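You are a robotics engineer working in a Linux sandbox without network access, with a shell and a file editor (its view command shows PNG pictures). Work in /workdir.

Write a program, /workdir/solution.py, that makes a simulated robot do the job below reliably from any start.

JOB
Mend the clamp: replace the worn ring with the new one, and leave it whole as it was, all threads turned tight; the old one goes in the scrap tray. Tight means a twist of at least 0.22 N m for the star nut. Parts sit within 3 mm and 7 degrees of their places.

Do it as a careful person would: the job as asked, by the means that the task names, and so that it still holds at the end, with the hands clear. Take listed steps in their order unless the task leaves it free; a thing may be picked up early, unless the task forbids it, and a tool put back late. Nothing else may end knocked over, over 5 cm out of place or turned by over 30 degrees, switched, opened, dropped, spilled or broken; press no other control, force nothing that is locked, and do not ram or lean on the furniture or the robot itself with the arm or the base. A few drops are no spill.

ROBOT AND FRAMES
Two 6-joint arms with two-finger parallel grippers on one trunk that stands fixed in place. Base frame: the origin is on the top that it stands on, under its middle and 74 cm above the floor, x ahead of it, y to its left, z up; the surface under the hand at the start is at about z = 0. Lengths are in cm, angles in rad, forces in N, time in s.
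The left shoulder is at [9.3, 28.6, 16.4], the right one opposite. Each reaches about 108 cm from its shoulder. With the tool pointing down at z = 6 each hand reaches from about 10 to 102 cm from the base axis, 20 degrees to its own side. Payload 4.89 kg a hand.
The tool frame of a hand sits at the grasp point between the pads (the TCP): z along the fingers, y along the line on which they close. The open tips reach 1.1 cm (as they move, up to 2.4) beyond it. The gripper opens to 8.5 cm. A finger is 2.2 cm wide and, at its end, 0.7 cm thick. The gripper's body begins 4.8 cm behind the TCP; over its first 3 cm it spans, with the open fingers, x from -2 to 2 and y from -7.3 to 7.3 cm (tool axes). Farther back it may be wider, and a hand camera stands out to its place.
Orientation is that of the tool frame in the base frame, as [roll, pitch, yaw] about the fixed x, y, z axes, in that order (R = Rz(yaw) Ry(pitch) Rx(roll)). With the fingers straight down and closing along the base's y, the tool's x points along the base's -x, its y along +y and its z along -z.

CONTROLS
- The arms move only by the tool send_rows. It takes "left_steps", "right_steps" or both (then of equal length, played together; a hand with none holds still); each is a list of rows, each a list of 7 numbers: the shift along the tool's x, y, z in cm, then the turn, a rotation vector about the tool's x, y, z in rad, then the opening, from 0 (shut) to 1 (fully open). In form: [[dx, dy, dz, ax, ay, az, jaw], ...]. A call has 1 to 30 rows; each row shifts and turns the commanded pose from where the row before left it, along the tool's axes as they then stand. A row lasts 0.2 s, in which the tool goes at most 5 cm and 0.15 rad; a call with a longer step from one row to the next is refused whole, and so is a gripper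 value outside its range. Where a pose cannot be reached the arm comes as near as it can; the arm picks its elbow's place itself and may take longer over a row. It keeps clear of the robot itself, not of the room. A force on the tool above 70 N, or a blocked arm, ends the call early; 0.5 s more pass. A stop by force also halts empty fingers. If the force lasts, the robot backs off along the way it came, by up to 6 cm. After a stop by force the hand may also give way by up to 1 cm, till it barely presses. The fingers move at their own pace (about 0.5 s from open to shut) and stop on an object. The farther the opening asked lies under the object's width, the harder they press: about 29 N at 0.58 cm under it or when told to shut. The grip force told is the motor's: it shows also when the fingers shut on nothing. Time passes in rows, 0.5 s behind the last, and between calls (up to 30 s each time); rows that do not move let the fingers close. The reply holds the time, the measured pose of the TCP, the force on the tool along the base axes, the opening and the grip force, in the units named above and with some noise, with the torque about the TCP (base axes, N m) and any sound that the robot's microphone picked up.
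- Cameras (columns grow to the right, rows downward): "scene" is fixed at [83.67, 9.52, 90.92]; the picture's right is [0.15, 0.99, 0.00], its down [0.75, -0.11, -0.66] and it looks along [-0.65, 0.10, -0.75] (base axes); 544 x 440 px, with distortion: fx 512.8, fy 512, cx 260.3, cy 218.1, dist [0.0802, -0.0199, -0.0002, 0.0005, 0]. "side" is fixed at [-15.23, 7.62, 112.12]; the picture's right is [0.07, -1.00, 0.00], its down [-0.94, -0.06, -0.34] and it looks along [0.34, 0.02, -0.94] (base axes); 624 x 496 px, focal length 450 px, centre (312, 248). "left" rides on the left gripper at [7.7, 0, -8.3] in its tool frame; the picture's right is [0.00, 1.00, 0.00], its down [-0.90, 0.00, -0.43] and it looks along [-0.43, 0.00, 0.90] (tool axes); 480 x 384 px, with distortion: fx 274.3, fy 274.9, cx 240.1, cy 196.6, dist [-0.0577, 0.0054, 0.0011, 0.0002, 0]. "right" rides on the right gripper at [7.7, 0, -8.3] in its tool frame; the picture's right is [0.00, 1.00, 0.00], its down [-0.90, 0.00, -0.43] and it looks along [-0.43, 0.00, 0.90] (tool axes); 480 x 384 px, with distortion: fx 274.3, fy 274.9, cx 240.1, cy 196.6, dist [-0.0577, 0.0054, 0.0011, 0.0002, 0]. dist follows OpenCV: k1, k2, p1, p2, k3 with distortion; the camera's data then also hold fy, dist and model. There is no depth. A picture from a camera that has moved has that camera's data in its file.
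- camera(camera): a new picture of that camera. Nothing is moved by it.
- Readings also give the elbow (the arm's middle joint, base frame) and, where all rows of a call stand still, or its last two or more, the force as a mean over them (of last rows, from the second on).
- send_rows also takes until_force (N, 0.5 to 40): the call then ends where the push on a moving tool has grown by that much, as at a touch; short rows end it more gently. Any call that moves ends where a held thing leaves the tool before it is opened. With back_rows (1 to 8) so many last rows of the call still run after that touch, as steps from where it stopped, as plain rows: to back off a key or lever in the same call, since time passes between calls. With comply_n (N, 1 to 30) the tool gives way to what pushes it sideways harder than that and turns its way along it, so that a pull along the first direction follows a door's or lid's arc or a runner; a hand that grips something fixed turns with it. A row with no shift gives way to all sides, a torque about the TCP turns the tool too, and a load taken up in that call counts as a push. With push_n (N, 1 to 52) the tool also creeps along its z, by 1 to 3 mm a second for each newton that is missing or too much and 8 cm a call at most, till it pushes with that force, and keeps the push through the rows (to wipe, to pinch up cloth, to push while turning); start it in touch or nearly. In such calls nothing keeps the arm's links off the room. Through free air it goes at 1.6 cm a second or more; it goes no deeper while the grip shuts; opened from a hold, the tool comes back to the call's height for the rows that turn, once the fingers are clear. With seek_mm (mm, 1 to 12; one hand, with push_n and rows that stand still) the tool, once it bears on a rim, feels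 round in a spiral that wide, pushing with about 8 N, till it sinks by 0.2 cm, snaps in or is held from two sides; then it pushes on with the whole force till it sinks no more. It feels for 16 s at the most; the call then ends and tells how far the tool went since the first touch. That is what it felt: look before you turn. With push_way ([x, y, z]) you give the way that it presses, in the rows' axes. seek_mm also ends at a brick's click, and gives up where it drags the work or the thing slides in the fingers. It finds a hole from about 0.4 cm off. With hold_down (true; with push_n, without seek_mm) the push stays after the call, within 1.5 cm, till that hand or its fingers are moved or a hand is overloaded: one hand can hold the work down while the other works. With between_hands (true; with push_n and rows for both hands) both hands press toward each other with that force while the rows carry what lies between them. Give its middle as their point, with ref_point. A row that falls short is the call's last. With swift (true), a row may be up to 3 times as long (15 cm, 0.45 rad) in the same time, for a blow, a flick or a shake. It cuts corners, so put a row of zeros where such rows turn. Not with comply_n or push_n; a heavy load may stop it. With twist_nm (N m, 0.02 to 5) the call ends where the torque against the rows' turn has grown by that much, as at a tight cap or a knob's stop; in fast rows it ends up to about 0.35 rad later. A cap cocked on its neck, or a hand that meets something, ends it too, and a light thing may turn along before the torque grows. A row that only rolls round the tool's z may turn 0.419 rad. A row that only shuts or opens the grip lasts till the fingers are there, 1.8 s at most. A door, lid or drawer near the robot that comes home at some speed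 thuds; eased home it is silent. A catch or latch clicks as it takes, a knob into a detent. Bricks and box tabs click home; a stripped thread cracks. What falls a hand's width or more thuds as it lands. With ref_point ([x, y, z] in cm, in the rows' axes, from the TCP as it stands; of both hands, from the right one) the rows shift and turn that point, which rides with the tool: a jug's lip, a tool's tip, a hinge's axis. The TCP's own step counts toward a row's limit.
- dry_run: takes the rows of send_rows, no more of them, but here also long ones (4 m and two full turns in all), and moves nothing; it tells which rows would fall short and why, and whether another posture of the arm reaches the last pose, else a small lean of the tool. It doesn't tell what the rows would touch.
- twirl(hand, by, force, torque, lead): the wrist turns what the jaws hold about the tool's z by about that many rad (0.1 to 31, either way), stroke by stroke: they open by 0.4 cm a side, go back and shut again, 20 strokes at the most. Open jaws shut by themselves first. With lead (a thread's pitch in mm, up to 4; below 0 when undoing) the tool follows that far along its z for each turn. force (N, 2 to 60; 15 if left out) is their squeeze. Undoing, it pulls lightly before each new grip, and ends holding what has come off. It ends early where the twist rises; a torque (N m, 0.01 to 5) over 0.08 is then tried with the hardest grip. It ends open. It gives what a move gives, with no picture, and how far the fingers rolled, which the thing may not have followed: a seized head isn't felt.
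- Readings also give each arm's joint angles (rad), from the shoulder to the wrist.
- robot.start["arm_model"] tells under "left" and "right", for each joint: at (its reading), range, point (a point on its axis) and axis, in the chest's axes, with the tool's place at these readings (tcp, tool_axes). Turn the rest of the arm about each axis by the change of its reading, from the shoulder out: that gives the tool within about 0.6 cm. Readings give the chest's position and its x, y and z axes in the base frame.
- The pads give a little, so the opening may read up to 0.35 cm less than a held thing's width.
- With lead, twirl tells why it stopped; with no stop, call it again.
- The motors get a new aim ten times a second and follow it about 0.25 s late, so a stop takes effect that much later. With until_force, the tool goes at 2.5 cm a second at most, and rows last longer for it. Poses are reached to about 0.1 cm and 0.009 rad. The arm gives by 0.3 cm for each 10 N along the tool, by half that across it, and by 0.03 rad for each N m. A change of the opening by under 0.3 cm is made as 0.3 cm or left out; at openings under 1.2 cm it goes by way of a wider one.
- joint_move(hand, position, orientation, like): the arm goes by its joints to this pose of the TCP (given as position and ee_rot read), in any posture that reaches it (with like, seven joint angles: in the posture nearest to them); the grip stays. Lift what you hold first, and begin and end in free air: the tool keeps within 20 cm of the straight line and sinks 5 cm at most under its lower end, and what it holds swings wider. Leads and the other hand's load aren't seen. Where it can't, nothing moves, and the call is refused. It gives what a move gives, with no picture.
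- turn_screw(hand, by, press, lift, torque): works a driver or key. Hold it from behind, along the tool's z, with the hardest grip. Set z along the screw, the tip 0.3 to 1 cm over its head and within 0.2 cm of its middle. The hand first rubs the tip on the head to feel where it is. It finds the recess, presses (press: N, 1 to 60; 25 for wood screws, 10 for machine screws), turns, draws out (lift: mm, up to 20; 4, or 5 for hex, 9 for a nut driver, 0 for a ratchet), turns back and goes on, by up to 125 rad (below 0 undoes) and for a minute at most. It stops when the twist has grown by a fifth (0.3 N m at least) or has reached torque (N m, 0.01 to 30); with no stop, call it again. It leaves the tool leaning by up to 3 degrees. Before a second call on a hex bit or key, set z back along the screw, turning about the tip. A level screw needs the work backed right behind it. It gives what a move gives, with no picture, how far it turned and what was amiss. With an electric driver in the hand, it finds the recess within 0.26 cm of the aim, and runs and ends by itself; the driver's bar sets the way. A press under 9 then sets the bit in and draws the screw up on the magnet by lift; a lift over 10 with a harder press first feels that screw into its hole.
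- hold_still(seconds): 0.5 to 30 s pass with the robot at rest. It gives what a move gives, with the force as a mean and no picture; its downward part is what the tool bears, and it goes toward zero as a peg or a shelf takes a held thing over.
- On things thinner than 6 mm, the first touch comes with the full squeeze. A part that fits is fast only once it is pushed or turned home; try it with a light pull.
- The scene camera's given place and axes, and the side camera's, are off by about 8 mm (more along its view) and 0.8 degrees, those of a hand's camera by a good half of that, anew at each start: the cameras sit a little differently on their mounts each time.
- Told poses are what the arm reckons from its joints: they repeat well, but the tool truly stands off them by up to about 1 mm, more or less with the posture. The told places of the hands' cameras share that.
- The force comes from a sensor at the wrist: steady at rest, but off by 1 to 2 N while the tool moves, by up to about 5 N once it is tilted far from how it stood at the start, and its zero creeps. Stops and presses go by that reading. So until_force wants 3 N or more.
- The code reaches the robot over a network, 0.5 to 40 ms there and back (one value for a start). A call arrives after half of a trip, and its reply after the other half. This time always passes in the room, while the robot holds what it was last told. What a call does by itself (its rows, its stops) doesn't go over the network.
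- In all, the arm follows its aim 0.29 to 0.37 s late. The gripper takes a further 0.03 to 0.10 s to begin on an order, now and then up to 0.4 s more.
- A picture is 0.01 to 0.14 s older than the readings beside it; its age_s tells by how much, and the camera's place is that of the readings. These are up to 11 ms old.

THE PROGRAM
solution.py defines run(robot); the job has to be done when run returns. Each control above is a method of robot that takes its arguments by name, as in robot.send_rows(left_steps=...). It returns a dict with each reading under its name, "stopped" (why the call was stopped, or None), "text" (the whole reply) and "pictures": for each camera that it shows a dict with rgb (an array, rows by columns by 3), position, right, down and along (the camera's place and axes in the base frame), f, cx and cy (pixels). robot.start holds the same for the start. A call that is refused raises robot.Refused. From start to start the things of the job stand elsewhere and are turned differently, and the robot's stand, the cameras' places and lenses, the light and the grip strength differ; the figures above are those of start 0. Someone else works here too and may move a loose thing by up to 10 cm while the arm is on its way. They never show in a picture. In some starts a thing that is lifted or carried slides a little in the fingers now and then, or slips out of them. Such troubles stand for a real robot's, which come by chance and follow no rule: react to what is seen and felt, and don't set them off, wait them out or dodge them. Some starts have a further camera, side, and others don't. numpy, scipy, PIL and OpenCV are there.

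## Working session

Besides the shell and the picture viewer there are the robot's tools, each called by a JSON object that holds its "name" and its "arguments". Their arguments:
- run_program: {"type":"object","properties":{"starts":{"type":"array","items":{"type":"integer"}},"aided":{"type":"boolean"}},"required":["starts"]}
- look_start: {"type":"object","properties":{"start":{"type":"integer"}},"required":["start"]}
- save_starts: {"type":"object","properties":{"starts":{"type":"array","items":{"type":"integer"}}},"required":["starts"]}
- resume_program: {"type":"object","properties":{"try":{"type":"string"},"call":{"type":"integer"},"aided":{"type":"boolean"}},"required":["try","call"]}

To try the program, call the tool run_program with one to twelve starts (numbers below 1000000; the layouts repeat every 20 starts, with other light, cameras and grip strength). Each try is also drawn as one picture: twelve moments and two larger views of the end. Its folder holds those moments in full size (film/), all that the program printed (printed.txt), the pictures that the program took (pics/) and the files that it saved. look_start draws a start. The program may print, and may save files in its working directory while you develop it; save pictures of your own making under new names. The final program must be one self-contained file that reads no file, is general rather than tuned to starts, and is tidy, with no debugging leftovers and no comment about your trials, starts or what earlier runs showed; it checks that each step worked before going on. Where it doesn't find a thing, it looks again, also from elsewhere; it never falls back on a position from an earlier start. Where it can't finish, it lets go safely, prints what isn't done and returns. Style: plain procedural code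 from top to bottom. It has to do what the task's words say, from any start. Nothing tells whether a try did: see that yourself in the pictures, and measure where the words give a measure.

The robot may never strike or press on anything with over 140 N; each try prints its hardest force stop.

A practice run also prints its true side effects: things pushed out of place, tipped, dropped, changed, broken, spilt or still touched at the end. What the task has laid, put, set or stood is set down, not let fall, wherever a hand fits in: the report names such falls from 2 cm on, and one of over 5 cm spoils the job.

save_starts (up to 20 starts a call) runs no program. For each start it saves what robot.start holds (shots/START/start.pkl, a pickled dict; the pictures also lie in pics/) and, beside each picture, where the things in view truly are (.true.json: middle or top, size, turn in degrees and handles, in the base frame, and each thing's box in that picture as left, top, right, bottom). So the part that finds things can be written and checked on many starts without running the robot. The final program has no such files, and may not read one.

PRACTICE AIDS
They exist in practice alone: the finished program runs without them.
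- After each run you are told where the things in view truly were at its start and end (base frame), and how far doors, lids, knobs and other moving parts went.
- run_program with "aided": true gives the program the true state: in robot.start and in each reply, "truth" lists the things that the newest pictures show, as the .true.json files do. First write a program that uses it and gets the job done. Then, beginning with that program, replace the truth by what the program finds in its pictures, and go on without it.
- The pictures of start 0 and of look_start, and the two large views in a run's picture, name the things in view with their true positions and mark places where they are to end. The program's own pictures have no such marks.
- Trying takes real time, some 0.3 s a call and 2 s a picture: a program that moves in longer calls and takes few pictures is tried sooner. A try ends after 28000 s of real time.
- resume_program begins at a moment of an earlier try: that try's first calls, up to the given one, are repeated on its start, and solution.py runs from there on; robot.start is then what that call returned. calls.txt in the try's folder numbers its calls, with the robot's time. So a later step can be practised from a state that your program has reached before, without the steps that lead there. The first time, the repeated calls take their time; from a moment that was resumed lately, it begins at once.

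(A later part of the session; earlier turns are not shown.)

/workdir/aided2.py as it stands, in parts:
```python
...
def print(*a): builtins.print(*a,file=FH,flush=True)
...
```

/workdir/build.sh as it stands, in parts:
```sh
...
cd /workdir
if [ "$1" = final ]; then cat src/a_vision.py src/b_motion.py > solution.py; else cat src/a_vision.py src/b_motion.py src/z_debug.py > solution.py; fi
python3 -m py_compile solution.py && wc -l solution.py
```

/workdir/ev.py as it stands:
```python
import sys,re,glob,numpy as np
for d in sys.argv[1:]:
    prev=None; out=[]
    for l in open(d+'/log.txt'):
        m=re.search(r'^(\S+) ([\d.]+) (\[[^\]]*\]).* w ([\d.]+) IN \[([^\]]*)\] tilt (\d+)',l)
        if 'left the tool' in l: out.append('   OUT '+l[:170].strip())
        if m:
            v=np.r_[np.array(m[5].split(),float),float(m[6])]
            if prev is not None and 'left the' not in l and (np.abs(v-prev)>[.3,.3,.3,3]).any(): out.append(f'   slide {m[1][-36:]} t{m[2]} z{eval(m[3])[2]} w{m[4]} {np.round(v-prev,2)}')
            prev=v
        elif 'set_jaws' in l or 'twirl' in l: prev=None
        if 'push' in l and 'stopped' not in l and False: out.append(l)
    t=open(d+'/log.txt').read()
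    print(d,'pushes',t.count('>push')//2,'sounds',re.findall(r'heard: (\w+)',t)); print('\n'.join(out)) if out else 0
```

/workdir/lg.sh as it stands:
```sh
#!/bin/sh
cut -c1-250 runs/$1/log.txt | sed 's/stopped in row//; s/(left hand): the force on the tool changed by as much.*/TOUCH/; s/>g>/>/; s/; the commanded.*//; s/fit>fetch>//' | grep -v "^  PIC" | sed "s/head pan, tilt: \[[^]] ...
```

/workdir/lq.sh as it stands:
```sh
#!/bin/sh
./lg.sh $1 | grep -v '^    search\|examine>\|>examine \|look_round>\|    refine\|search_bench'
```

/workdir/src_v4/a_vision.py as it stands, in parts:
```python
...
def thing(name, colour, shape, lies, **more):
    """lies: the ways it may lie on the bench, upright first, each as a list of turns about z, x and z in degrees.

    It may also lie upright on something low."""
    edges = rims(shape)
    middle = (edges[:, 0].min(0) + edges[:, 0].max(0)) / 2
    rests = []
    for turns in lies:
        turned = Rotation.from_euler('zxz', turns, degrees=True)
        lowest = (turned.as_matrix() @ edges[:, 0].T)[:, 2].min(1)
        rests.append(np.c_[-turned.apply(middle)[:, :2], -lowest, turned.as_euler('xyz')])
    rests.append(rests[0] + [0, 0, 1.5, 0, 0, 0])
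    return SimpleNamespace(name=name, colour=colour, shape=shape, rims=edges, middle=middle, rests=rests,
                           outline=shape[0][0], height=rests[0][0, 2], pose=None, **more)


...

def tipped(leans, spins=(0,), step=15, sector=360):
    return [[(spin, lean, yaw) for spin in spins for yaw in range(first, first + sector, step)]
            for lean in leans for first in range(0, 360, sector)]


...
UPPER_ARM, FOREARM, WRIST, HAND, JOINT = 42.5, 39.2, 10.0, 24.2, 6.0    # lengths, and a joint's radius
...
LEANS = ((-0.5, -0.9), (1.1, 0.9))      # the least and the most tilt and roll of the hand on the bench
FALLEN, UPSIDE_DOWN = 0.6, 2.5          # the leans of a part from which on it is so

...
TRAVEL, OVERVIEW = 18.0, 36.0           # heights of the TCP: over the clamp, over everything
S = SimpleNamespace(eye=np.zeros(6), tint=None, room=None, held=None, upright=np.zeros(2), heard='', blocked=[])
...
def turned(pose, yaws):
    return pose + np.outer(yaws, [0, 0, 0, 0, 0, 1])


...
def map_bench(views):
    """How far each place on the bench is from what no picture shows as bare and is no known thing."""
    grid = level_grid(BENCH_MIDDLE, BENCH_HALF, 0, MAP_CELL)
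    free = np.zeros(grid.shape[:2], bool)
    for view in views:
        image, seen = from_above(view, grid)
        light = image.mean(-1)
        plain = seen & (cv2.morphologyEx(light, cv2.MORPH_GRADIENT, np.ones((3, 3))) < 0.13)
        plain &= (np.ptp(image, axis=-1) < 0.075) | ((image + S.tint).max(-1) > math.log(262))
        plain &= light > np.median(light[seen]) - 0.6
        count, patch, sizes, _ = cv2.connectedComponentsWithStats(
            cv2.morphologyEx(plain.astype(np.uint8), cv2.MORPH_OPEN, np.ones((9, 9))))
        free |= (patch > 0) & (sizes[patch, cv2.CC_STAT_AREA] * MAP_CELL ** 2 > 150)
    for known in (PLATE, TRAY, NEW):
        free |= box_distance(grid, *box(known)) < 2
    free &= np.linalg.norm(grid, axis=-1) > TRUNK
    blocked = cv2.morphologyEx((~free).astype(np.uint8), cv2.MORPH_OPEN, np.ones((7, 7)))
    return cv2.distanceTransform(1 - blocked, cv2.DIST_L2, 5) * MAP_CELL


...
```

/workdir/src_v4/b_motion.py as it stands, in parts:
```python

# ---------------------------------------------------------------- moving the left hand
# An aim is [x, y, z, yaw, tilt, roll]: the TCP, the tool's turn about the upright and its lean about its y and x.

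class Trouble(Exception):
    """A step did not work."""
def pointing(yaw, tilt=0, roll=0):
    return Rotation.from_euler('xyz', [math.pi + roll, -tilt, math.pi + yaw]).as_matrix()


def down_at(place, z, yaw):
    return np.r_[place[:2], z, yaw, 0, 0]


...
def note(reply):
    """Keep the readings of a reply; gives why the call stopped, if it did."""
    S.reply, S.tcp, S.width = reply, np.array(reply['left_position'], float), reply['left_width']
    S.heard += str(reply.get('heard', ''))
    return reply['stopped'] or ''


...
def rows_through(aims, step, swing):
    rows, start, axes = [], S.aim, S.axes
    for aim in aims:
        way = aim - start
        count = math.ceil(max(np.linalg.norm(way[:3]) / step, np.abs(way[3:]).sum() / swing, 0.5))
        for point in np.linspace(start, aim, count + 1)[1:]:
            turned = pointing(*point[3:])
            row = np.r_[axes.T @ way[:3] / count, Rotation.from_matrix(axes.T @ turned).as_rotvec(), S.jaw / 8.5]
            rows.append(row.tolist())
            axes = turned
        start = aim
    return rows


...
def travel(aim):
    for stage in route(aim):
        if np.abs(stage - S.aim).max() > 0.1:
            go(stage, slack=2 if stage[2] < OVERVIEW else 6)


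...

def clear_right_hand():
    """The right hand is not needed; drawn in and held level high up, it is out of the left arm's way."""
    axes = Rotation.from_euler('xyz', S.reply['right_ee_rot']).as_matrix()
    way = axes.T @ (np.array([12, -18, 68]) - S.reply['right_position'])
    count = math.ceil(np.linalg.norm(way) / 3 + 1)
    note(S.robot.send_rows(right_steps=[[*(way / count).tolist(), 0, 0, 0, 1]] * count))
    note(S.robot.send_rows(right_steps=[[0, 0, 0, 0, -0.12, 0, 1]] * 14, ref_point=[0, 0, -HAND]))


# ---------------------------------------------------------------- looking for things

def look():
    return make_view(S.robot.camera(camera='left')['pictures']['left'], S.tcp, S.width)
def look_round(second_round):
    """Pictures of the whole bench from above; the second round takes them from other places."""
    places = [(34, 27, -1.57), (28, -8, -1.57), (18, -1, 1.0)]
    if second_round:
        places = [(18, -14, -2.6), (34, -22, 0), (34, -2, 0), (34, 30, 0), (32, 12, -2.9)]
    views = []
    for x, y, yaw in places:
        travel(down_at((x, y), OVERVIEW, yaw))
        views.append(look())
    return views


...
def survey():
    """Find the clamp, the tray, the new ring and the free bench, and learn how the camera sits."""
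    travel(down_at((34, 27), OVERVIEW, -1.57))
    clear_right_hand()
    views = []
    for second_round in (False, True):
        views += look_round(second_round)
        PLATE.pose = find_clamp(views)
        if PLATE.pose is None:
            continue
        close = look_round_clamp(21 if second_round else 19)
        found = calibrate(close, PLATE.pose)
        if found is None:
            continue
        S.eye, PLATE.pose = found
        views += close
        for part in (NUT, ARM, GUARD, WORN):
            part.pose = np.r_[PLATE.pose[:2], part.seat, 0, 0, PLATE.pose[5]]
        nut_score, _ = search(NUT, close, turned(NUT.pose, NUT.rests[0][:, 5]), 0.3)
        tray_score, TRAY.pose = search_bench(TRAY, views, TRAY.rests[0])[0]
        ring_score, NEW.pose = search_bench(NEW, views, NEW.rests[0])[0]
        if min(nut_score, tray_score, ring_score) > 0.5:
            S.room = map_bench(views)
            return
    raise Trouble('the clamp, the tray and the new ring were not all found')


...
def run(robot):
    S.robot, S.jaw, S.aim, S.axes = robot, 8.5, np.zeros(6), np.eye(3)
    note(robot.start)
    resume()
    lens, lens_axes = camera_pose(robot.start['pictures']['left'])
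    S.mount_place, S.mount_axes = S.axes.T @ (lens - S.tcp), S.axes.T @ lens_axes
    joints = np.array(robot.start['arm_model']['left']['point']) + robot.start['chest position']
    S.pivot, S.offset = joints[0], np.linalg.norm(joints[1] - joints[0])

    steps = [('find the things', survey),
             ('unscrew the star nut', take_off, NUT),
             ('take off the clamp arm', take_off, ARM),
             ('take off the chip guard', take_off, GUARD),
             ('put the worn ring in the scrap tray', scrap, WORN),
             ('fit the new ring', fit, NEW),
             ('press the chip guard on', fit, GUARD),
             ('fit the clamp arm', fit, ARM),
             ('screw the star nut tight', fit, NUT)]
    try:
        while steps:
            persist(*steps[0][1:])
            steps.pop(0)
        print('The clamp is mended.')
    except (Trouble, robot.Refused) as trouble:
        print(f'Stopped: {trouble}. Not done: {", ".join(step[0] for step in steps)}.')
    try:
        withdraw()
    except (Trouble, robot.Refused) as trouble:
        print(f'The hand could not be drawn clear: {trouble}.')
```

{"name": "run_program", "arguments": {"starts": [311,312,313,314,315,316,317,318,319,320,321,322], "aided": true}}

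```text
start 311: the program ran to its end; ended at 719 s after 199 calls; force stops 0; side effects: none; picture: runs/035_start311/film.png
truly, at the start (base frame, cm): new ring middle [30.1, 21.4, 0.7], turned 139.0 degrees; clamp arm middle [27.5, -0.6, 11.9], turned -90.0 degrees; chip guard middle [27.5, 3.0, 8.0], turned -90.0 degrees; star nut middle [27.5, 3.0, 13.4], turned -90.0 degrees; swing scrap top [26.5, -21.0, 0.4], turned -90.0 degrees; leaflet middle [50.4, -9.9, 13.3], turned -96.0 degrees; scrap tray middle [26.5, -21.0, 1.5], turned -90.0 degrees
truly, at the end (base frame, cm): new ring middle [27.5, 3.0, 7.7], turned 138.0 degrees; clamp arm middle [27.5, -0.6, 11.9], turned -90.0 degrees; chip guard middle [27.5, 3.0, 8.0], turned -90.0 degrees; star nut middle [27.5, 3.0, 13.4], turned 95.0 degrees; worn ring middle [26.5, -20.9, 1.1], turned -90.0 degrees; swing scrap top [26.5, -21.0, 0.4], turned -90.0 degrees; leaflet middle [50.4, -9.9, 13.3], turned -96.0 degrees; scrap tray middle [26.5, -21.0, 1.5], turned -90.0 degrees
The clamp is mended.

start 312: the program ran to its end; ended at 736 s after 198 calls; force stops 0; side effects: none; picture: runs/035_start312/film.png
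truly, at the start (base frame, cm): new ring middle [35.5, 31.8, 0.7], turned -170.0 degrees; clamp arm middle [27.5, -0.6, 11.9], turned -90.0 degrees; chip guard middle [27.5, 3.0, 8.0], turned -90.0 degrees; star nut middle [27.5, 3.0, 13.4], turned -90.0 degrees; swing scrap top [26.5, -21.0, 0.4], turned -90.0 degrees; leaflet middle [59.3, 7.8, 13.3], turned -89.0 degrees; scrap tray middle [26.5, -21.0, 1.5], turned -90.0 degrees
truly, at the end (base frame, cm): new ring middle [27.6, 3.0, 7.7], turned -168.0 degrees; clamp arm middle [27.5, -0.5, 11.9], turned -90.0 degrees; chip guard middle [27.5, 3.0, 8.0], turned -90.0 degrees; star nut middle [27.5, 3.0, 13.4], turned 93.0 degrees; worn ring middle [26.5, -21.0, 1.1], turned -90.0 degrees; swing scrap top [26.5, -21.0, 0.4], turned -90.0 degrees; leaflet middle [59.3, 7.8, 13.3], turned -89.0 degrees; scrap tray middle [26.5, -21.0, 1.5], turned -90.0 degrees
The clamp is mended.

start 313: the program ran to its end; ended at 762 s after 245 calls; force stops 0; side effects: none; picture: runs/035_start313/film.png
truly, at the start (base frame, cm): new ring middle [26.1, 31.7, 0.7], turned 56.0 degrees; clamp arm middle [22.5, 4.4, 11.9], turned -90.0 degrees; chip guard middle [22.5, 8.0, 8.0], turned -90.0 degrees; star nut middle [22.5, 8.0, 13.4], turned -90.0 degrees; swing scrap top [21.5, -16.0, 0.4], turned -90.0 degrees; leaflet middle [47.7, 10.7, 13.3], turned -78.0 degrees; leaflet middle [85.1, 7.0, 13.3], turned 90.0 degrees
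truly, at the end (base frame, cm): new ring middle [22.6, 8.0, 7.7], turned 99.0 degrees; clamp arm middle [22.5, 4.5, 11.9], turned -90.0 degrees; chip guard middle [22.5, 8.0, 8.0], turned -90.0 degrees; star nut middle [22.5, 8.0, 13.4], turned 89.0 degrees; worn ring middle [21.4, -16.1, 1.1], turned -90.0 degrees; swing scrap top [21.5, -16.0, 0.4], turned -90.0 degrees; leaflet middle [47.7, 10.7, 13.3], turned -78.0 degrees; scrap tray middle [21.5, -16.0, 1.5], turned -90.0 degrees
The clamp is mended.

start 314: the program ran to its end; ended at 717 s after 197 calls; force stops 0; side effects: none; picture: runs/035_start314/film.png
truly, at the start (base frame, cm): new ring middle [9.3, 16.5, 0.7], turned -174.0 degrees; clamp arm middle [22.5, 4.4, 11.9], turned -90.0 degrees; chip guard middle [22.5, 8.0, 8.0], turned -90.0 degrees; star nut middle [22.5, 8.0, 13.4], turned -90.0 degrees; swing scrap top [21.5, -16.0, 0.4], turned -90.0 degrees; leaflet middle [48.8, 17.5, 13.3], turned -105.0 degrees; leaflet middle [85.1, 7.0, 13.3], turned 90.0 degrees
truly, at the end (base frame, cm): new ring middle [22.5, 7.9, 7.7], turned -175.0 degrees; clamp arm middle [22.5, 4.4, 11.9], turned -90.0 degrees; chip guard middle [22.5, 8.0, 8.0], turned -90.0 degrees; star nut middle [22.5, 8.0, 13.4], turned 100.0 degrees; worn ring middle [21.5, -15.7, 1.1], turned -90.0 degrees; swing scrap top [21.5, -16.0, 0.4], turned -90.0 degrees; leaflet middle [48.8, 17.5, 13.3], turned -105.0 degrees; scrap tray middle [21.5, -16.0, 1.5], turned -90.0 degrees
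The clamp is mended.

start 315: the program ran to its end; ended at 853 s after 285 calls; force stops 0; side effects: none; picture: runs/035_start315/film.png
truly, at the start (base frame, cm): new ring middle [6.8, 6.9, 0.7], turned 162.0 degrees; clamp arm middle [22.5, 9.4, 11.9], turned -90.0 degrees; chip guard middle [22.5, 13.0, 8.0], turned -90.0 degrees; star nut middle [22.5, 13.0, 13.4], turned -90.0 degrees; swing scrap top [21.5, -11.0, 0.4], turned -90.0 degrees; leaflet middle [50.1, 5.7, 13.3], turned -96.0 degrees; leaflet middle [85.1, 12.0, 13.3], turned 90.0 degrees
truly, at the end (base frame, cm): new ring middle [22.6, 13.0, 7.7], turned -100.0 degrees; clamp arm middle [22.5, 9.4, 11.9], turned -90.0 degrees; chip guard middle [22.5, 13.0, 8.0], turned -90.0 degrees; star nut middle [22.5, 13.0, 13.4], turned 88.0 degrees; worn ring middle [21.5, -11.1, 1.1], turned -91.0 degrees; swing scrap top [21.5, -11.0, 0.4], turned -90.0 degrees; leaflet middle [50.1, 5.7, 13.3], turned -96.0 degrees; scrap tray middle [21.5, -11.0, 1.5], turned -90.0 degrees
The clamp is mended.

start 316: the program ran to its end; ended at 842 s after 265 calls; force stops 0; side effects: none; picture: runs/035_start316/film.png
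truly, at the start (base frame, cm): new ring middle [13.2, 20.2, 0.7], turned 5.0 degrees; clamp arm middle [27.5, -0.6, 11.9], turned -90.0 degrees; chip guard middle [27.5, 3.0, 8.0], turned -90.0 degrees; star nut middle [27.5, 3.0, 13.4], turned -90.0 degrees; swing scrap top [26.5, -21.0, 0.4], turned -90.0 degrees; leaflet middle [59.6, -5.9, 13.3], turned -79.0 degrees
truly, at the end (base frame, cm): new ring middle [27.5, 3.0, 7.7], turned 7.0 degrees; clamp arm middle [27.5, -0.6, 11.9], turned -89.0 degrees; chip guard middle [27.5, 3.0, 8.0], turned 163.0 degrees; star nut middle [27.5, 3.0, 13.4], turned 96.0 degrees; worn ring middle [26.5, -20.9, 1.1], turned -90.0 degrees; swing scrap top [26.5, -21.0, 0.4], turned -90.0 degrees; scrap tray middle [26.5, -21.0, 1.5], turned -90.0 degrees; leaflet middle [59.6, -5.9, 13.3], turned -79.0 degrees
Trying again: the chip guard slipped out of the fingers
The clamp is mended.

start 317: the program ran to its end; ended at 951 s after 345 calls; force stops 0; side effects: none; picture: runs/035_start317/film.png
truly, at the start (base frame, cm): new ring middle [9.9, 3.3, 0.7], turned -12.0 degrees; clamp arm middle [27.5, -5.6, 11.9], turned -90.0 degrees; chip guard middle [27.5, -2.0, 8.0], turned -90.0 degrees; star nut middle [27.5, -2.0, 13.4], turned -90.0 degrees; swing scrap top [26.5, -26.0, 0.4], turned -90.0 degrees; leaflet middle [51.8, 7.3, 13.3], turned -73.0 degrees
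truly, at the end (base frame, cm): new ring middle [27.5, -2.0, 7.7], turned -22.0 degrees; clamp arm middle [27.6, -5.6, 11.9], turned -90.0 degrees; chip guard middle [27.5, -2.0, 8.0], turned -90.0 degrees; star nut middle [27.5, -2.0, 13.4], turned 77.0 degrees; worn ring middle [26.5, -25.8, 1.1], turned -90.0 degrees; swing scrap top [26.5, -26.0, 0.4], turned -90.0 degrees; leaflet middle [51.8, 7.3, 13.3], turned -73.0 degrees; scrap tray middle [26.5, -26.0, 1.5], turned -90.0 degrees
Trying again: the fingers did not close on the new ring
Trying again: the new ring slipped out of the fingers
The clamp is mended.

start 318: the program ran to its end; ended at 816 s after 290 calls; force stops 0; side effects: none; picture: runs/035_start318/film.png
truly, at the start (base frame, cm): new ring middle [13.3, 22.4, 0.7], turned 54.0 degrees; clamp arm middle [22.5, 4.4, 11.9], turned -90.0 degrees; chip guard middle [22.5, 8.0, 8.0], turned -90.0 degrees; star nut middle [22.5, 8.0, 13.4], turned -90.0 degrees; swing scrap top [21.5, -16.0, 0.4], turned -90.0 degrees; leaflet middle [47.1, -4.8, 13.3], turned -88.0 degrees
truly, at the end (base frame, cm): new ring middle [22.6, 8.0, 7.7], turned 60.0 degrees; clamp arm middle [22.5, 4.4, 11.9], turned -89.0 degrees; chip guard middle [22.5, 8.0, 8.0], turned -89.0 degrees; star nut middle [22.5, 8.0, 13.4], turned 85.0 degrees; worn ring middle [21.5, -15.7, 1.1], turned -89.0 degrees; swing scrap top [21.5, -16.0, 0.4], turned -90.0 degrees; leaflet middle [47.1, -4.8, 13.3], turned -88.0 degrees; scrap tray middle [21.5, -16.0, 1.5], turned -90.0 degrees
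The clamp is mended.

start 319: the program ran to its end; ended at 720 s after 201 calls; force stops 0; side effects: none; picture: runs/035_start319/film.png
truly, at the start (base frame, cm): new ring middle [15.7, 3.5, 0.7], turned -5.0 degrees; clamp arm middle [27.5, 4.4, 11.9], turned -90.0 degrees; chip guard middle [27.5, 8.0, 8.0], turned -90.0 degrees; star nut middle [27.5, 8.0, 13.4], turned -90.0 degrees; swing scrap top [26.5, -16.0, 0.4], turned -90.0 degrees; leaflet middle [57.7, 4.0, 13.3], turned -102.0 degrees
truly, at the end (base frame, cm): new ring middle [27.5, 8.0, 7.7], turned -49.0 degrees; clamp arm middle [27.5, 4.4, 11.9], turned -90.0 degrees; chip guard middle [27.5, 8.0, 8.0], turned -90.0 degrees; star nut middle [27.5, 8.0, 13.4], turned 86.0 degrees; worn ring middle [26.4, -15.9, 1.1], turned -90.0 degrees; swing scrap top [26.5, -16.0, 0.4], turned -90.0 degrees; leaflet middle [57.7, 4.0, 13.3], turned -102.0 degrees; scrap tray middle [26.5, -16.0, 1.5], turned -90.0 degrees
The clamp is mended.

start 320: the program ran to its end; ended at 725 s after 198 calls; force stops 0; side effects: none; picture: runs/035_start320/film.png
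truly, at the start (base frame, cm): new ring middle [3.7, 14.0, 0.7], turned -11.0 degrees; clamp arm middle [22.5, 4.4, 11.9], turned -90.0 degrees; chip guard middle [22.5, 8.0, 8.0], turned -90.0 degrees; star nut middle [22.5, 8.0, 13.4], turned -90.0 degrees; swing scrap top [21.5, -16.0, 0.4], turned -90.0 degrees; leaflet middle [47.1, 13.9, 13.3], turned -85.0 degrees; leaflet middle [85.1, 7.0, 13.3], turned 90.0 degrees
truly, at the end (base frame, cm): new ring middle [22.5, 8.0, 7.7], turned -56.0 degrees; clamp arm middle [22.5, 4.4, 11.9], turned -90.0 degrees; chip guard middle [22.5, 8.0, 8.0], turned -90.0 degrees; star nut middle [22.5, 8.0, 13.4], turned 86.0 degrees; worn ring middle [21.5, -16.0, 1.1], turned -89.0 degrees; swing scrap top [21.5, -16.0, 0.4], turned -90.0 degrees; leaflet middle [47.1, 13.9, 13.3], turned -85.0 degrees; scrap tray middle [21.5, -16.0, 1.5], turned -90.0 degrees
The clamp is mended.

start 321: the program ran to its end; ended at 728 s after 196 calls; force stops 0; side effects: none; picture: runs/035_start321/film.png
truly, at the start (base frame, cm): new ring middle [16.9, -0.5, 0.7], turned 6.0 degrees; clamp arm middle [27.5, -5.6, 11.9], turned -90.0 degrees; chip guard middle [27.5, -2.0, 8.0], turned -90.0 degrees; star nut middle [27.5, -2.0, 13.4], turned -90.0 degrees; swing scrap top [26.5, -26.0, 0.4], turned -90.0 degrees; leaflet middle [52.0, -1.5, 13.3], turned -86.0 degrees
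truly, at the end (base frame, cm): new ring middle [27.5, -2.0, 7.7], turned -83.0 degrees; clamp arm middle [27.4, -5.6, 11.9], turned -90.0 degrees; chip guard middle [27.5, -2.0, 8.0], turned -91.0 degrees; star nut middle [27.5, -2.0, 13.4], turned 88.0 degrees; worn ring middle [26.5, -26.1, 1.1], turned -90.0 degrees; swing scrap top [26.5, -26.0, 0.4], turned -90.0 degrees; leaflet middle [52.0, -1.5, 13.3], turned -86.0 degrees; scrap tray middle [26.5, -26.0, 1.5], turned -90.0 degrees
The clamp is mended.

start 322: the program ran to its end; ended at 714 s after 197 calls; force stops 0; side effects: none; picture: runs/035_start322/film.png
truly, at the start (base frame, cm): new ring middle [34.4, 29.4, 0.7], turned 90.0 degrees; clamp arm middle [27.5, -0.6, 11.9], turned -90.0 degrees; chip guard middle [27.5, 3.0, 8.0], turned -90.0 degrees; star nut middle [27.5, 3.0, 13.4], turned -90.0 degrees; swing scrap top [26.5, -21.0, 0.4], turned -90.0 degrees; leaflet middle [56.1, 16.0, 13.3], turned -97.0 degrees
truly, at the end (base frame, cm): new ring middle [27.5, 3.0, 7.7], turned 90.0 degrees; clamp arm middle [27.5, -0.5, 11.9], turned -90.0 degrees; chip guard middle [27.5, 3.0, 8.0], turned -91.0 degrees; star nut middle [27.5, 3.0, 13.4], turned 92.0 degrees; worn ring middle [26.5, -20.9, 1.1], turned -90.0 degrees; swing scrap top [26.5, -21.0, 0.4], turned -90.0 degrees; leaflet middle [56.1, 16.0, 13.3], turned -97.0 degrees; scrap tray middle [26.5, -21.0, 1.5], turned -90.0 degrees
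The clamp is mended.
```

```bash
cd /workdir; ./lq.sh 035_start317 | sed -n '/best_aim new ring/,/best_aim chip guard/p' | grep -v "  dry" | cut -c1-200 | head -90
```

```text
  = best_aim new ring [10.5   3.56  2.6  -2.75 -0.5   0.  ] true [  9.9    3.3    1.38 -12.     0.  ] cpu 0.2
pick_up>approach>travel 382.3 [27.46, -2.0, 19.96] F [0.2, -0.4, -0.3] w 4.68  | 
pick_up>approach>travel 385.7 [10.49, 3.52, 18.01] F [0.5, -0.4, -2.0] w 4.68  | 
pick_up>approach>set_jaws 387.2 [10.47, 3.53, 17.99] F [0.7, -0.1, -1.7] w 5.95  | 
pick_up>approach 388.1 [10.47, 3.53, 17.99] F [0.5, 0.1, -1.9] w 5.95  | 
  = seen_lying new ring [ 9.86  3.33  1.35 -0.    0.    0.  ] true [  9.9    3.3    1.38 -12.     0.  ] cpu 0.1
pick_up>approach 393.0 [10.7, 3.66, 7.6] F [0.3, -0.2, -1.6] w 5.95  | 
  = seen_lying new ring [ 9.87  3.36  1.35 -0.    0.    0.  ] true [  9.9    3.3    1.38 -12.     0.  ] cpu 0.1
pick_up>approach 395.7 [10.69, 3.66, 2.57] F [0.1, -0.6, -1.2] w 5.95  | 
pick_up>approach 396.5 [10.69, 3.66, 2.58] F [0.1, -0.8, -1.2] w 5.95  | 
pick_up>shut_on>set_jaws 398.0 [10.71, 3.66, 2.62] F [0.6, -0.2, -0.7] w 0.0  | 
free_the_hand 399.5 [10.71, 3.66, 2.62] F [0.7, -0.1, -0.8] w 0.0  | 
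free_the_hand>set_jaws 401.0 [10.71, 3.66, 2.61] F [-0.3, -0.1, -1.9] w 4.01  | 
free_the_hand>rise 404.9 [10.58, 3.6, 17.93] F [0.4, -0.7, -2.3] w 4.01  | 
fetch>locate>seen_on_clamp>travel 408.5 [27.46, -2.0, 17.98] F [0.3, -0.3, -0.7] w 4.01  | 
  = seen_on_clamp new ring None true [10.3   9.6   1.38 -4.    0.  ] cpu 0.9
  = examine new ring None true [10.3   9.6   1.38 -4.    0.  ] cpu 1.1
  = examine new ring [10.28  9.51  1.35  0.    0.    0.  ] true [10.3   9.6   1.38 -4.    0.  ] cpu 1.8
  = hunt new ring [10.28  9.51  1.35  0.    0.    0.  ] true [10.3   9.6   1.38 -4.    0.  ] cpu 10.0
  = best_aim new ring [10.64  9.15  2.63 -0.78  0.3   0.  ] true [10.3   9.6   1.38 -4.    0.  ] cpu 0.4
pick_up>approach>travel 468.6 [10.73, 9.15, 17.91] F [-1.0, -0.7, -1.6] w 8.47  | 
pick_up>approach>set_jaws 469.6 [10.62, 9.17, 17.92] F [-0.6, -0.3, -1.7] w 6.0  | 
pick_up>approach 470.4 [10.62, 9.17, 18.01] F [-1.1, -0.4, -1.6] w 6.0  | 
  = seen_lying new ring [10.32  9.46  1.35 -0.    0.    0.  ] true [10.3   9.6   1.38 -4.    0.  ] cpu 0.1
pick_up>approach 475.4 [10.72, 9.09, 7.6] F [-1.3, -0.5, -0.9] w 6.0  | 
  = seen_lying new ring [10.29  9.51  1.35  0.    0.    0.  ] true [10.3   9.6   1.38 -4.    0.  ] cpu 0.1
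pick_up>approach 478.1 [10.66, 9.08, 2.63] F [-0.7, -0.6, -0.5] w 6.0  | 
pick_up>approach 479.0 [10.68, 9.19, 2.62] F [-0.9, -0.6, -0.7] w 6.0  | 
pick_up>shut_on>set_jaws 480.0 [10.69, 9.19, 2.62] F [-1.0, -0.5, -0.1] w 3.53  | 
pick_up>rise 482.3 [10.58, 9.18, 17.99] F [-0.8, -0.2, -1.7] w 3.53 IN [-0.02  0.03  1.97] tilt 0 | 
  = free_spot new ring (array([17.02,  8.46,  1.35,  0.  ,  0.  , -1.57]), array([17.02,  7.96,  2.62, -1.57,  0.3 ,  0.  ])) true [10.2   9.6  16.78 -3.    0.  ] cpu 5.9
pick_up>park>travel 490.2 [16.77, 8.05, 18.02] F [-1.2, -0.6, -0.9] w 0.0 IN [-4.34 -3.33 16.79] tilt 0 | heard: thud /  7 (left hand): the held thing left the tool
pick_up>park>travel 491.2 [16.77, 8.05, 18.01] F [-1.2, -0.9, -1.0] w 0.0 IN [-4.34 -3.33 16.78] tilt 0 | 
free_the_hand 492.7 [16.77, 8.05, 18.02] F [-1.2, -1.0, -0.6] w 0.0  | 
free_the_hand>set_jaws 494.2 [16.77, 8.05, 18.01] F [-1.5, -0.6, -1.0] w 4.01  | 
free_the_hand>rise 495.0 [16.77, 8.05, 18.01] F [-1.1, -1.0, -1.0] w 4.01  | 
fetch>locate>seen_on_clamp>travel 496.7 [27.54, -2.04, 18.04] F [0.1, -0.2, -0.2] w 4.01  | 
  = seen_on_clamp new ring None true [ 13.4    8.7    1.38 -27.     0.  ] cpu 0.8
  = examine new ring None true [ 13.4    8.7    1.38 -27.     0.  ] cpu 1.9
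  = examine new ring [13.38  8.61  1.43  0.    0.   -0.05] true [ 13.4    8.7    1.38 -27.     0.  ] cpu 2.0
  = hunt new ring [13.38  8.61  1.43  0.    0.   -0.05] true [ 13.4    8.7    1.38 -27.     0.  ] cpu 11.9
  = best_aim new ring [13.36  8.11  2.7  -1.62  0.3   0.  ] true [ 13.4    8.7    1.38 -27.     0.  ] cpu 0.3
pick_up>approach>travel 559.2 [13.3, 8.12, 17.96] F [-0.7, -0.1, -1.3] w 8.52  | 
pick_up>approach>set_jaws 560.7 [13.31, 8.11, 17.95] F [-0.5, -0.1, -1.2] w 6.05  | 
pick_up>approach 561.5 [13.31, 8.11, 17.95] F [-0.6, -0.4, -0.8] w 6.05  | 
  = seen_lying new ring [13.42  8.61  1.43 -0.   -0.   -0.05] true [ 13.4    8.7    1.38 -27.     0.  ] cpu 0.1
pick_up>approach 566.4 [13.42, 8.04, 7.72] F [-0.9, -0.9, 0.0] w 6.05  | 
  = seen_lying new ring [13.37  8.66  1.43 -0.    0.   -0.05] true [ 13.4    8.7    1.38 -27.     0.  ] cpu 0.1
pick_up>approach 569.1 [13.36, 8.09, 2.78] F [-1.2, -0.9, -0.4] w 6.05  | 
pick_up>approach 569.9 [13.36, 8.09, 2.79] F [-1.3, -0.5, -0.5] w 6.05  | 
pick_up>shut_on>set_jaws 571.4 [13.36, 8.17, 2.71] F [-1.0, -0.3, -0.7] w 3.55  | 
pick_up>rise 573.7 [13.34, 8.11, 17.95] F [-1.1, 0.0, -1.5] w 3.55 IN [-0.14  0.05  2.1 ] tilt 0 | 
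  = free_spot new ring (array([17.02,  8.46,  1.35,  0.  ,  0.  , -1.57]), array([17.02,  7.96,  2.62, -1.57,  0.3 ,  0.  ])) true [ 13.4    8.6   16.57 -27.     0.  ] cpu 6.8
pick_up>park>travel 581.5 [17.1, 7.95, 18.0] F [-1.3, -0.5, -1.0] w 3.55 IN [-0.07 -0.01  2.07] tilt 0 | 
pick_up>park>set_down 586.7 [17.02, 7.98, 6.56] F [-1.3, -0.7, -0.4] w 3.55 IN [-0.11 -0.03  2.12] tilt 0 | 
fetch>pick_up>park>set_down>feel_down 590.4 [17.03, 7.97, 2.7] F [-0.6, -0.8, 0.4] w 3.55 IN [-0.09 -0.02  2.07] tilt 0 |  16 TOUCH
fetch>pick_up>park>set_down>feel_down 591.4 [17.03, 7.98, 2.7] F [-0.5, -1.0, -0.2] w 3.55 IN [-0.1  -0.02  2.06] tilt 0 | 
fetch>pick_up>park>set_down>release>set_jaws 592.9 [16.99, 8.02, 2.68] F [-1.0, -0.9, -0.5] w 6.05  | 
pick_up>park>set_down 594.0 [17.05, 7.99, 8.71] F [-0.6, -0.4, -1.8] w 6.05  | 
pick_up>park>rise 595.4 [17.0, 8.03, 18.03] F [-0.7, 0.4, -1.7] w 6.05  | 
  = examine new ring [17.04  8.47  1.41  0.    0.   -0.02] true [ 17.     8.5    1.38 -24.     0.  ] cpu 1.5
  = hunt new ring [17.04  8.47  1.41  0.    0.   -0.02] true [ 17.     8.5    1.38 -24.     0.  ] cpu 1.5
  = best_aim new ring [17.04  8.47  2.76 -1.59  0.    0.  ] true [ 17.     8.5    1.38 -24.     0.  ] cpu 0.1
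pick_up>approach>travel 614.4 [17.05, 8.42, 18.03] F [0.0, -0.4, -0.6] w 8.52  | 
pick_up>approach>set_jaws 615.2 [17.04, 8.41, 18.04] F [0.6, -0.8, -0.5] w 6.05  | 
pick_up>approach 616.1 [17.03, 8.42, 18.03] F [0.2, -0.8, -0.4] w 6.05  | 
  = seen_lying new ring [17.04  8.47  1.41  0.    0.   -0.02] true [ 17.     8.5    1.38 -24.     0.  ] cpu 0.1
pick_up>approach 620.9 [17.04, 8.41, 7.78] F [-0.1, -1.0, 0.3] w 6.05  | 
  = seen_lying new ring [16.99  8.53  1.41 -0.    0.   -0.02] true [ 17.     8.5    1.38 -24.     0.  ] cpu 0.0
pick_up>approach 623.6 [17.02, 8.49, 2.84] F [0.3, -0.4, -0.2] w 6.05  | 
  = seen_lying new ring [17.    8.52  1.41 -0.    0.   -0.02] true [ 17.     8.5    1.38 -24.     0.  ] cpu 0.1
pick_up>approach 624.5 [17.01, 8.49, 2.85] F [0.1, -0.6, 0.0] w 6.05  | 
pick_up>shut_on>set_jaws 626.0 [17.01, 8.49, 2.85] F [0.2, -0.5, 0.2] w 3.55  | 
pick_up>rise 628.2 [17.02, 8.52, 18.05] F [-0.1, -0.7, -0.5] w 3.55 IN [-0.02 -0.02  2.15] tilt 0 | 
fit>slide_on>travel 629.9 [27.47, -2.12, 17.99] F [0.1, -0.6, -0.3] w 3.55 IN [0.02 0.03 2.19] tilt 0 | 
  = held_offset new ring [-0.04 -0.01 -1.51] true [ 27.5   -2.1   16.48 -22.     0.  ] cpu 0.3
fit>slide_on 631.2 [27.51, -2.05, 16.77] F [0.0, -1.3, -0.3] w 3.55 IN [ 0.04 -0.    2.17] tilt 0 | 
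fit>slide_on>feel_down 637.0 [27.56, -2.04, 9.83] F [0.4, -1.1, 0.9] w 3.55 IN [ 0.04 -0.07  2.13] tilt 0 |  26 TOUCH
fit>slide_on>feel_down 638.0 [27.56, -2.04, 9.83] F [0.2, -0.9, 0.4] w 3.55 IN [ 0.04 -0.07  2.13] tilt 0 | 
fit>release>set_jaws 639.5 [27.57, -2.04, 9.83] F [0.2, -0.8, 0.5] w 6.05  | 
fit>rise 641.9 [27.5, -1.99, 18.01] F [0.3, -0.4, -1.0] w 6.05  | 
  = seen_on_clamp new ring [27.52 -2.03  8.3   0.    0.   -1.57] true [ 27.5   -2.     8.38 -22.     0.  ] cpu 0.8
  = best_aim chip guard [ 41.07 -25.97   2.4   -1.57   0.     0.  ] true [ 41.1  -25.9    1.95 -89.     0.  ] cpu 0.1
```

```bash
cd /workdir && for r in 313 315 316 318; do echo == $r; ./lg.sh 035_start$r | grep "= hunt\|None true\|left the tool\|best_aim new\|approach.*TOUCH" | cut -c1-180 | head -12; done; python3 ev.py runs/035*
```

```text
== 313
  = best_aim new ring [26.   31.    2.62 -1.57  0.3   0.  ] true [26.1  31.7   1.38 56.    0.  ] cpu 0.5
  = hunt new ring [  7.49 -15.99   1.43   0.     0.     0.06] true [  7.5  -15.9    1.38 101.     0.  ] cpu 1.8
  = best_aim new ring [  7.49 -15.99   2.78  -1.52   0.     0.  ] true [  7.5  -15.9    1.38 101.     0.  ] cpu 0.1
fit>snap_guard 506.5 [22.53, 7.99, 12.32] F [0.3, -1.0, 0.2] w 2.76  |  4 (left hand): the held thing left the tool
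== 315
  = best_aim new ring [ 7.32  7.33  2.6  -2.36 -0.5   0.  ] true [  6.8    6.9    1.38 162.     0.  ] cpu 0.2
  = hunt new ring [34.54 20.44  1.45  0.   -0.    0.  ] true [  34.5    20.5     1.38 -154.      0.  ] cpu 1.9
  = best_aim new ring [34.54 20.44  2.8  -1.57  0.    0.  ] true [  34.5    20.5     1.38 -154.      0.  ] cpu 0.1
  = seen_lying new ring None true [  37.3    25.7     1.38 -164.      0.  ] cpu 0.1
  = examine new ring None true [  38.4    27.8     1.38 -164.      0.  ] cpu 1.2
  = hunt new ring [38.48 27.76  1.45  0.    0.    0.05] true [  38.4    27.8     1.38 -164.      0.  ] cpu 9.4
  = best_aim new ring [38.48 27.76  2.8  -2.7   0.    0.  ] true [  38.4    27.8     1.38 -164.      0.  ] cpu 0.2
== 316
  = best_aim new ring [13.25 19.75  2.62 -1.57  0.3   0.  ] true [13.2  20.2   1.38  5.    0.  ] cpu 0.5
  = hunt new ring [15.57 -2.93  1.42  0.    0.   -0.  ] true [15.6  -2.9   1.38  7.    0.  ] cpu 1.7
  = best_aim new ring [15.57 -2.93  2.77 -1.57  0.    0.  ] true [15.6  -2.9   1.38  7.    0.  ] cpu 0.2
pick_up>rise 503.5 [41.15, -14.88, 15.45] F [-0.3, -0.6, -0.7] w 0.0 IN [-0.01 -1.77 14.45] tilt 0 |  7 (left hand): the held thing left the tool
  = seen_on_clamp chip guard None true [ 39.4  -14.9    1.95 -91.     0.  ] cpu 1.0
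  = hunt chip guard [ 39.34 -14.91   1.95  -0.    -0.     0.37] true [ 39.4  -14.9    1.95 -91.     0.  ] cpu 3.7
== 318
  = best_aim new ring [13.25 21.75  2.62 -1.57  0.3   0.  ] true [13.3  22.4   1.38 54.    0.  ] cpu 0.6
  = hunt new ring [18.31 23.39  1.41  0.    0.   -0.07] true [18.2  23.4   1.38 52.    0.  ] cpu 2.0
  = best_aim new ring [18.27 22.89  2.69 -1.64  0.3   0.  ] true [18.2  23.4   1.38 52.    0.  ] cpu 0.4
  = hunt new ring [34.68 35.04  1.44  0.    0.   -0.07] true [34.6  35.1   1.38 56.    0.  ] cpu 1.8
  = best_aim new ring [34.68 35.04  2.79 -1.64  0.    0.  ] true [34.6  35.1   1.38 56.    0.  ] cpu 0.2
runs/035_start311 pushes 3 sounds ['pop', 'snap']
runs/035_start312 pushes 2 sounds ['pop', 'snap']
   OUT fit>snap_guard 467.9 [27.48, 2.99, 12.21] F [-0.1, 0.4, 0.6] w 2.81  | stopped in row 4 (left hand): the held thing left the tool; the commanded pose is now the measured
runs/035_start313 pushes 1 sounds ['pop', 'snap']
   slide fit>fetch>pick_up>park>travel t402.5 z20.08 w3.6 [-0.03 -0.03 -0.04 17.  ]
   slide fit>fetch>pick_up>park>travel t405.1 z18.1 w3.6 [  0.05   0.06  -0.08 -17.  ]
   OUT fit>snap_guard 506.5 [22.53, 7.99, 12.32] F [0.3, -1.0, 0.2] w 2.76  | stopped in row 4 (left hand): the held thing left the tool; the commanded pose is now the measured
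runs/035_start314 pushes 2 sounds ['pop', 'snap']
runs/035_start315 pushes 3 sounds ['pop', 'snap']
   slide fit>fetch>pick_up>park>travel t404.8 z19.93 w3.6 [ 4.0e-02 -5.0e-02  2.0e-02  2.8e+01]
   slide fit>fetch>pick_up>park>travel t406.4 z17.92 w3.6 [  0.     0.13   0.05 -29.  ]
runs/035_start316 pushes 3 sounds ['pop', 'snap']
   slide fit>fetch>pick_up>park>travel t421.3 z19.88 w3.56 [-0.02 -0.07  0.03 17.  ]
   slide fit>fetch>pick_up>park>travel t423.0 z17.99 w3.56 [  0.03   0.04  -0.03 -17.  ]
   OUT fit>fetch>pick_up>rise 503.5 [41.15, -14.88, 15.45] F [-0.3, -0.6, -0.7] w 0.0 IN [-0.01 -1.77 14.45] tilt 0 | stopped in row 7 (left hand): the held thing left the tool;
runs/035_start317 pushes 3 sounds ['pop', 'thud', 'snap']
   slide take_off>park>set_down t304.3 z6.52 w2.59 [-0.03 -0.05  0.27  4.  ]
   slide take_off>park>set_down>feel_down t308.1 z2.73 w2.59 [ 0.15  0.02 -0.19 -5.  ]
   OUT fit>fetch>pick_up>park>travel 490.2 [16.77, 8.05, 18.02] F [-1.2, -0.6, -0.9] w 0.0 IN [-4.34 -3.33 16.79] tilt 0 | heard: thud / stopped in row 7 (left hand): the held t
runs/035_start318 pushes 5 sounds ['pop', 'snap']
   slide fit>fetch>pick_up>park>travel t436.6 z20.03 w3.6 [ 0.03 -0.02  0.04 17.  ]
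   slide fit>fetch>pick_up>park>travel t439.2 z18.02 w3.6 [-5.0e-02 -1.0e-02 -5.0e-02 -1.7e+01]
runs/035_start319 pushes 3 sounds ['pop', 'snap']
   OUT fit>snap_guard 452.8 [27.42, 7.95, 11.86] F [0.5, 0.1, -0.5] w 2.81  | stopped in row 4 (left hand): the held thing left the tool; the commanded pose is now the measured
runs/035_start320 pushes 2 sounds ['pop', 'snap']
runs/035_start321 pushes 1 sounds ['pop', 'snap']
runs/035_start322 pushes 2 sounds ['pop', 'snap']
```

```bash
cd /workdir && python3 - <<'E'
b=open('src/b_motion.py').read()
def rep(s,o,n):
    assert s.count(o)==1,(o,s.count(o)); return s.replace(o,n)
i=b.index("def clear_right_hand"); j=b.index("# ---------------------------------------------------------------- looking for things")
b=b[:i]+'''def clear_right_hand():
    """The right hand is not needed; drawn in and held level high up, it is out of the left arm's way."""
    travel(down_at((34, 27), OVERVIEW, -1.57))
    axes = Rotation.from_euler('xyz', S.reply['right_ee_rot']).as_matrix()
    way = axes.T @ (np.array([12, -18, 68]) - S.reply['right_position'])
    count = math.ceil(np.linalg.norm(way) / 3 + 1)
    if note(S.robot.send_rows(right_steps=[[*(way / count).tolist(), 0, 0, 0, 1]] * count)):
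        raise Trouble('the right hand met something')
    note(S.robot.send_rows(right_steps=[[0, 0, 0, 0, -0.12, 0, 1]] * 14, ref_point=[0, 0, -HAND]))


'''+b[j:]
b=rep(b,'''    travel(down_at((34, 27), OVERVIEW, -1.57))
    clear_right_hand()
    views = []
''','''    views = []
''')
b=rep(b,"    steps = [('find the things', survey),\n","    steps = [('make room for the left arm', clear_right_hand),\n             ('find the things', survey),\n")
b=rep(b,"# ---------------------------------------------------------------- moving the left hand","# ---------------------------------------------------------------- moving")
b=rep(b,"# An aim is [x, y, z, yaw, tilt, roll]: the TCP, the tool's turn about the upright and its lean about its y and x.","# The left hand does the work. An aim for it is [x, y, z, yaw, tilt, roll]: the TCP, the tool's turn about the\n# upright and its lean about its y and x.")
open('src/b_motion.py','w').write(b)
a=open('src/a_vision.py').read()
a=rep(a,"# the leans of a part from which on it is so","# a part that leans by more has fallen over, or lies upside down")
if not a.startswith('"""'):
    a='''"""Mend the swing clamp: take it apart down to the worn ring, scrap that, and build it up again with the new ring."""
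'''+a
open('src/a_vision.py','w').write(a)
E
./build.sh final; python3 - <<'E'
import ast,re,collections
src=open('/workdir/solution.py').read(); t=ast.parse(src)
print('long',[i+1 for i,l in enumerate(src.split('\n')) if len(l)>120], 'trailing',[i+1 for i,l in enumerate(src.split('\n')) if l!=l.rstrip()])
loads=collections.Counter(n.id for n in ast.walk(t) if isinstance(n,ast.Name) and isinstance(n.ctx,ast.Load))
top=[n.name for n in t.body if isinstance(n,(ast.FunctionDef,ast.ClassDef))]+[x.id for n in t.body if isinstance(n,ast.Assign) for x in ast.walk(n) if isinstance(x,ast.Name) and isinstance(x.ctx,ast.Store)]+[a.asname or a.name for n in t.body if isinstance(n,(ast.Import,ast.ImportFrom)) for a in n.names]
print('unused top',[n for n in top if not loads[n]])
for f in ast.walk(t):
    if isinstance(f,ast.FunctionDef):
        st={n.id for n in ast.walk(f) if isinstance(n,ast.Name) and isinstance(n.ctx,ast.Store)}|{a.arg for a in f.args.args}
        ld={n.id for n in ast.walk(f) if isinstance(n,ast.Name) and isinstance(n.ctx,ast.Load)}
        if st-ld-{'_'}: print(f.name,'unused',st-ld-{'_'})
        sh=(st&set(top))
        if sh: print(f.name,'shadows',sh)
print(re.findall(r'open\(|pickle|truth|imwrite',src))
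E
grep -n "#" solution.py | cut -c1-140
```

```text
1178 solution.py
long [] trailing []
unused top ['run']
polygon shadows {'x', 'y'}
thing shadows {'turned'}
tipped shadows {'lean'}
project shadows {'x', 'y'}
level_grid shadows {'x', 'y'}
calibrate shadows {'x'}
map_bench unused {'count'}
clearance shadows {'x'}
mid_yaw shadows {'x', 'y'}
rows_through shadows {'turned'}
hand_points shadows {'x', 'y'}
upright_lean shadows {'x', 'y'}
look_round shadows {'x', 'y'}
screws shadows {'x'}
misses shadows {'x'}
[]
12:# ---------------------------------------------------------------- the things (cm)
13:# A thing's frame lies in its top face, on the axis of its hole, with z up. A pose is the frame's
14:# [x, y, z, roll, pitch, yaw]. A shape is a list of prisms: (outline, top, bottom, solid or cut out).
81:# seat: the height of its top on the clamp. grip: where the TCP holds it, ahead of and over its frame.
82:# width, opening: of the jaws on it and round it. step: the turn between two like grips.
107:# What stands on the plate - flange, column, rod and the arm's rest - as (x, half width, height over the plate).
111:WALL = 63.0                             # how far to the left of the clamp the arm may come
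112:TRUNK = 5.0                             # the radius of the robot's own foot
113:UPPER_ARM, FOREARM, WRIST, HAND, JOINT = 42.5, 39.2, 10.0, 24.2, 6.0    # lengths, and a joint's radius
114:PAD = 1.7                               # how far beyond the TCP the shut fingers hold a part
115:LEANS = ((-0.5, -0.9), (1.1, 0.9))      # the least and the most tilt and roll of the hand on the bench
116:FALLEN, UPSIDE_DOWN = 0.6, 2.5          # a part that leans by more has fallen over, or lies upside down
119:TRAVEL, OVERVIEW = 18.0, 36.0           # heights of the TCP: over the clamp, over everything
122:merit = itemgetter(0)                   # what matches and options are ranked by
125:# ---------------------------------------------------------------- seeing
474:# ---------------------------------------------------------------- moving
475:# The left hand does the work. An aim for it is [x, y, z, yaw, tilt, roll]: the TCP, the tool's turn about the
476:# upright and its lean about its y and x.
689:# ---------------------------------------------------------------- looking for things
828:# ---------------------------------------------------------------- taking and putting
1071:# ---------------------------------------------------------------- the job
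```

```bash
cd /workdir && python3 - <<'E'
def rep(s,o,n):
    assert s.count(o)==1,(o,s.count(o)); return s.replace(o,n)
a=open('src/a_vision.py').read(); b=open('src/b_motion.py').read()
a=rep(a,'''        turned = Rotation.from_euler('zxz', turns, degrees=True)
        lowest = (turned.as_matrix() @ edges[:, 0].T)[:, 2].min(1)
        rests.append(np.c_[-turned.apply(middle)[:, :2], -lowest, turned.as_euler('xyz')])''','''        ways = Rotation.from_euler('zxz', turns, degrees=True)
        lowest = (ways.as_matrix() @ edges[:, 0].T)[:, 2].min(1)
        rests.append(np.c_[-ways.apply(middle)[:, :2], -lowest, ways.as_euler('xyz')])''')
a=rep(a,'''def tipped(leans, spins=(0,), step=15, sector=360):
    return [[(spin, lean, yaw) for spin in spins for yaw in range(first, first + sector, step)]
            for lean in leans for first in range(0, 360, sector)]''','''def tipped(angles, spins=(0,), step=15, sector=360):
    return [[(spin, angle, yaw) for spin in spins for yaw in range(first, first + sector, step)]
            for angle in angles for first in range(0, 360, sector)]''')
a=rep(a,"count, patch, sizes, _ = cv2","_, patch, sizes, _ = cv2")
b=rep(b,'''            turned = pointing(*point[3:])
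            row = np.r_[axes.T @ way[:3] / count, Rotation.from_matrix(axes.T @ turned).as_rotvec(), S.jaw / 8.5]
            rows.append(row.tolist())
            axes = turned''','''            after = pointing(*point[3:])
            row = np.r_[axes.T @ way[:3] / count, Rotation.from_matrix(axes.T @ after).as_rotvec(), S.jaw / 8.5]
            rows.append(row.tolist())
            axes = after''')
open('src/a_vision.py','w').write(a); open('src/b_motion.py','w').write(b)
E
./build.sh final; cp solution.py sol_036.py
```

```text
1178 solution.py
```

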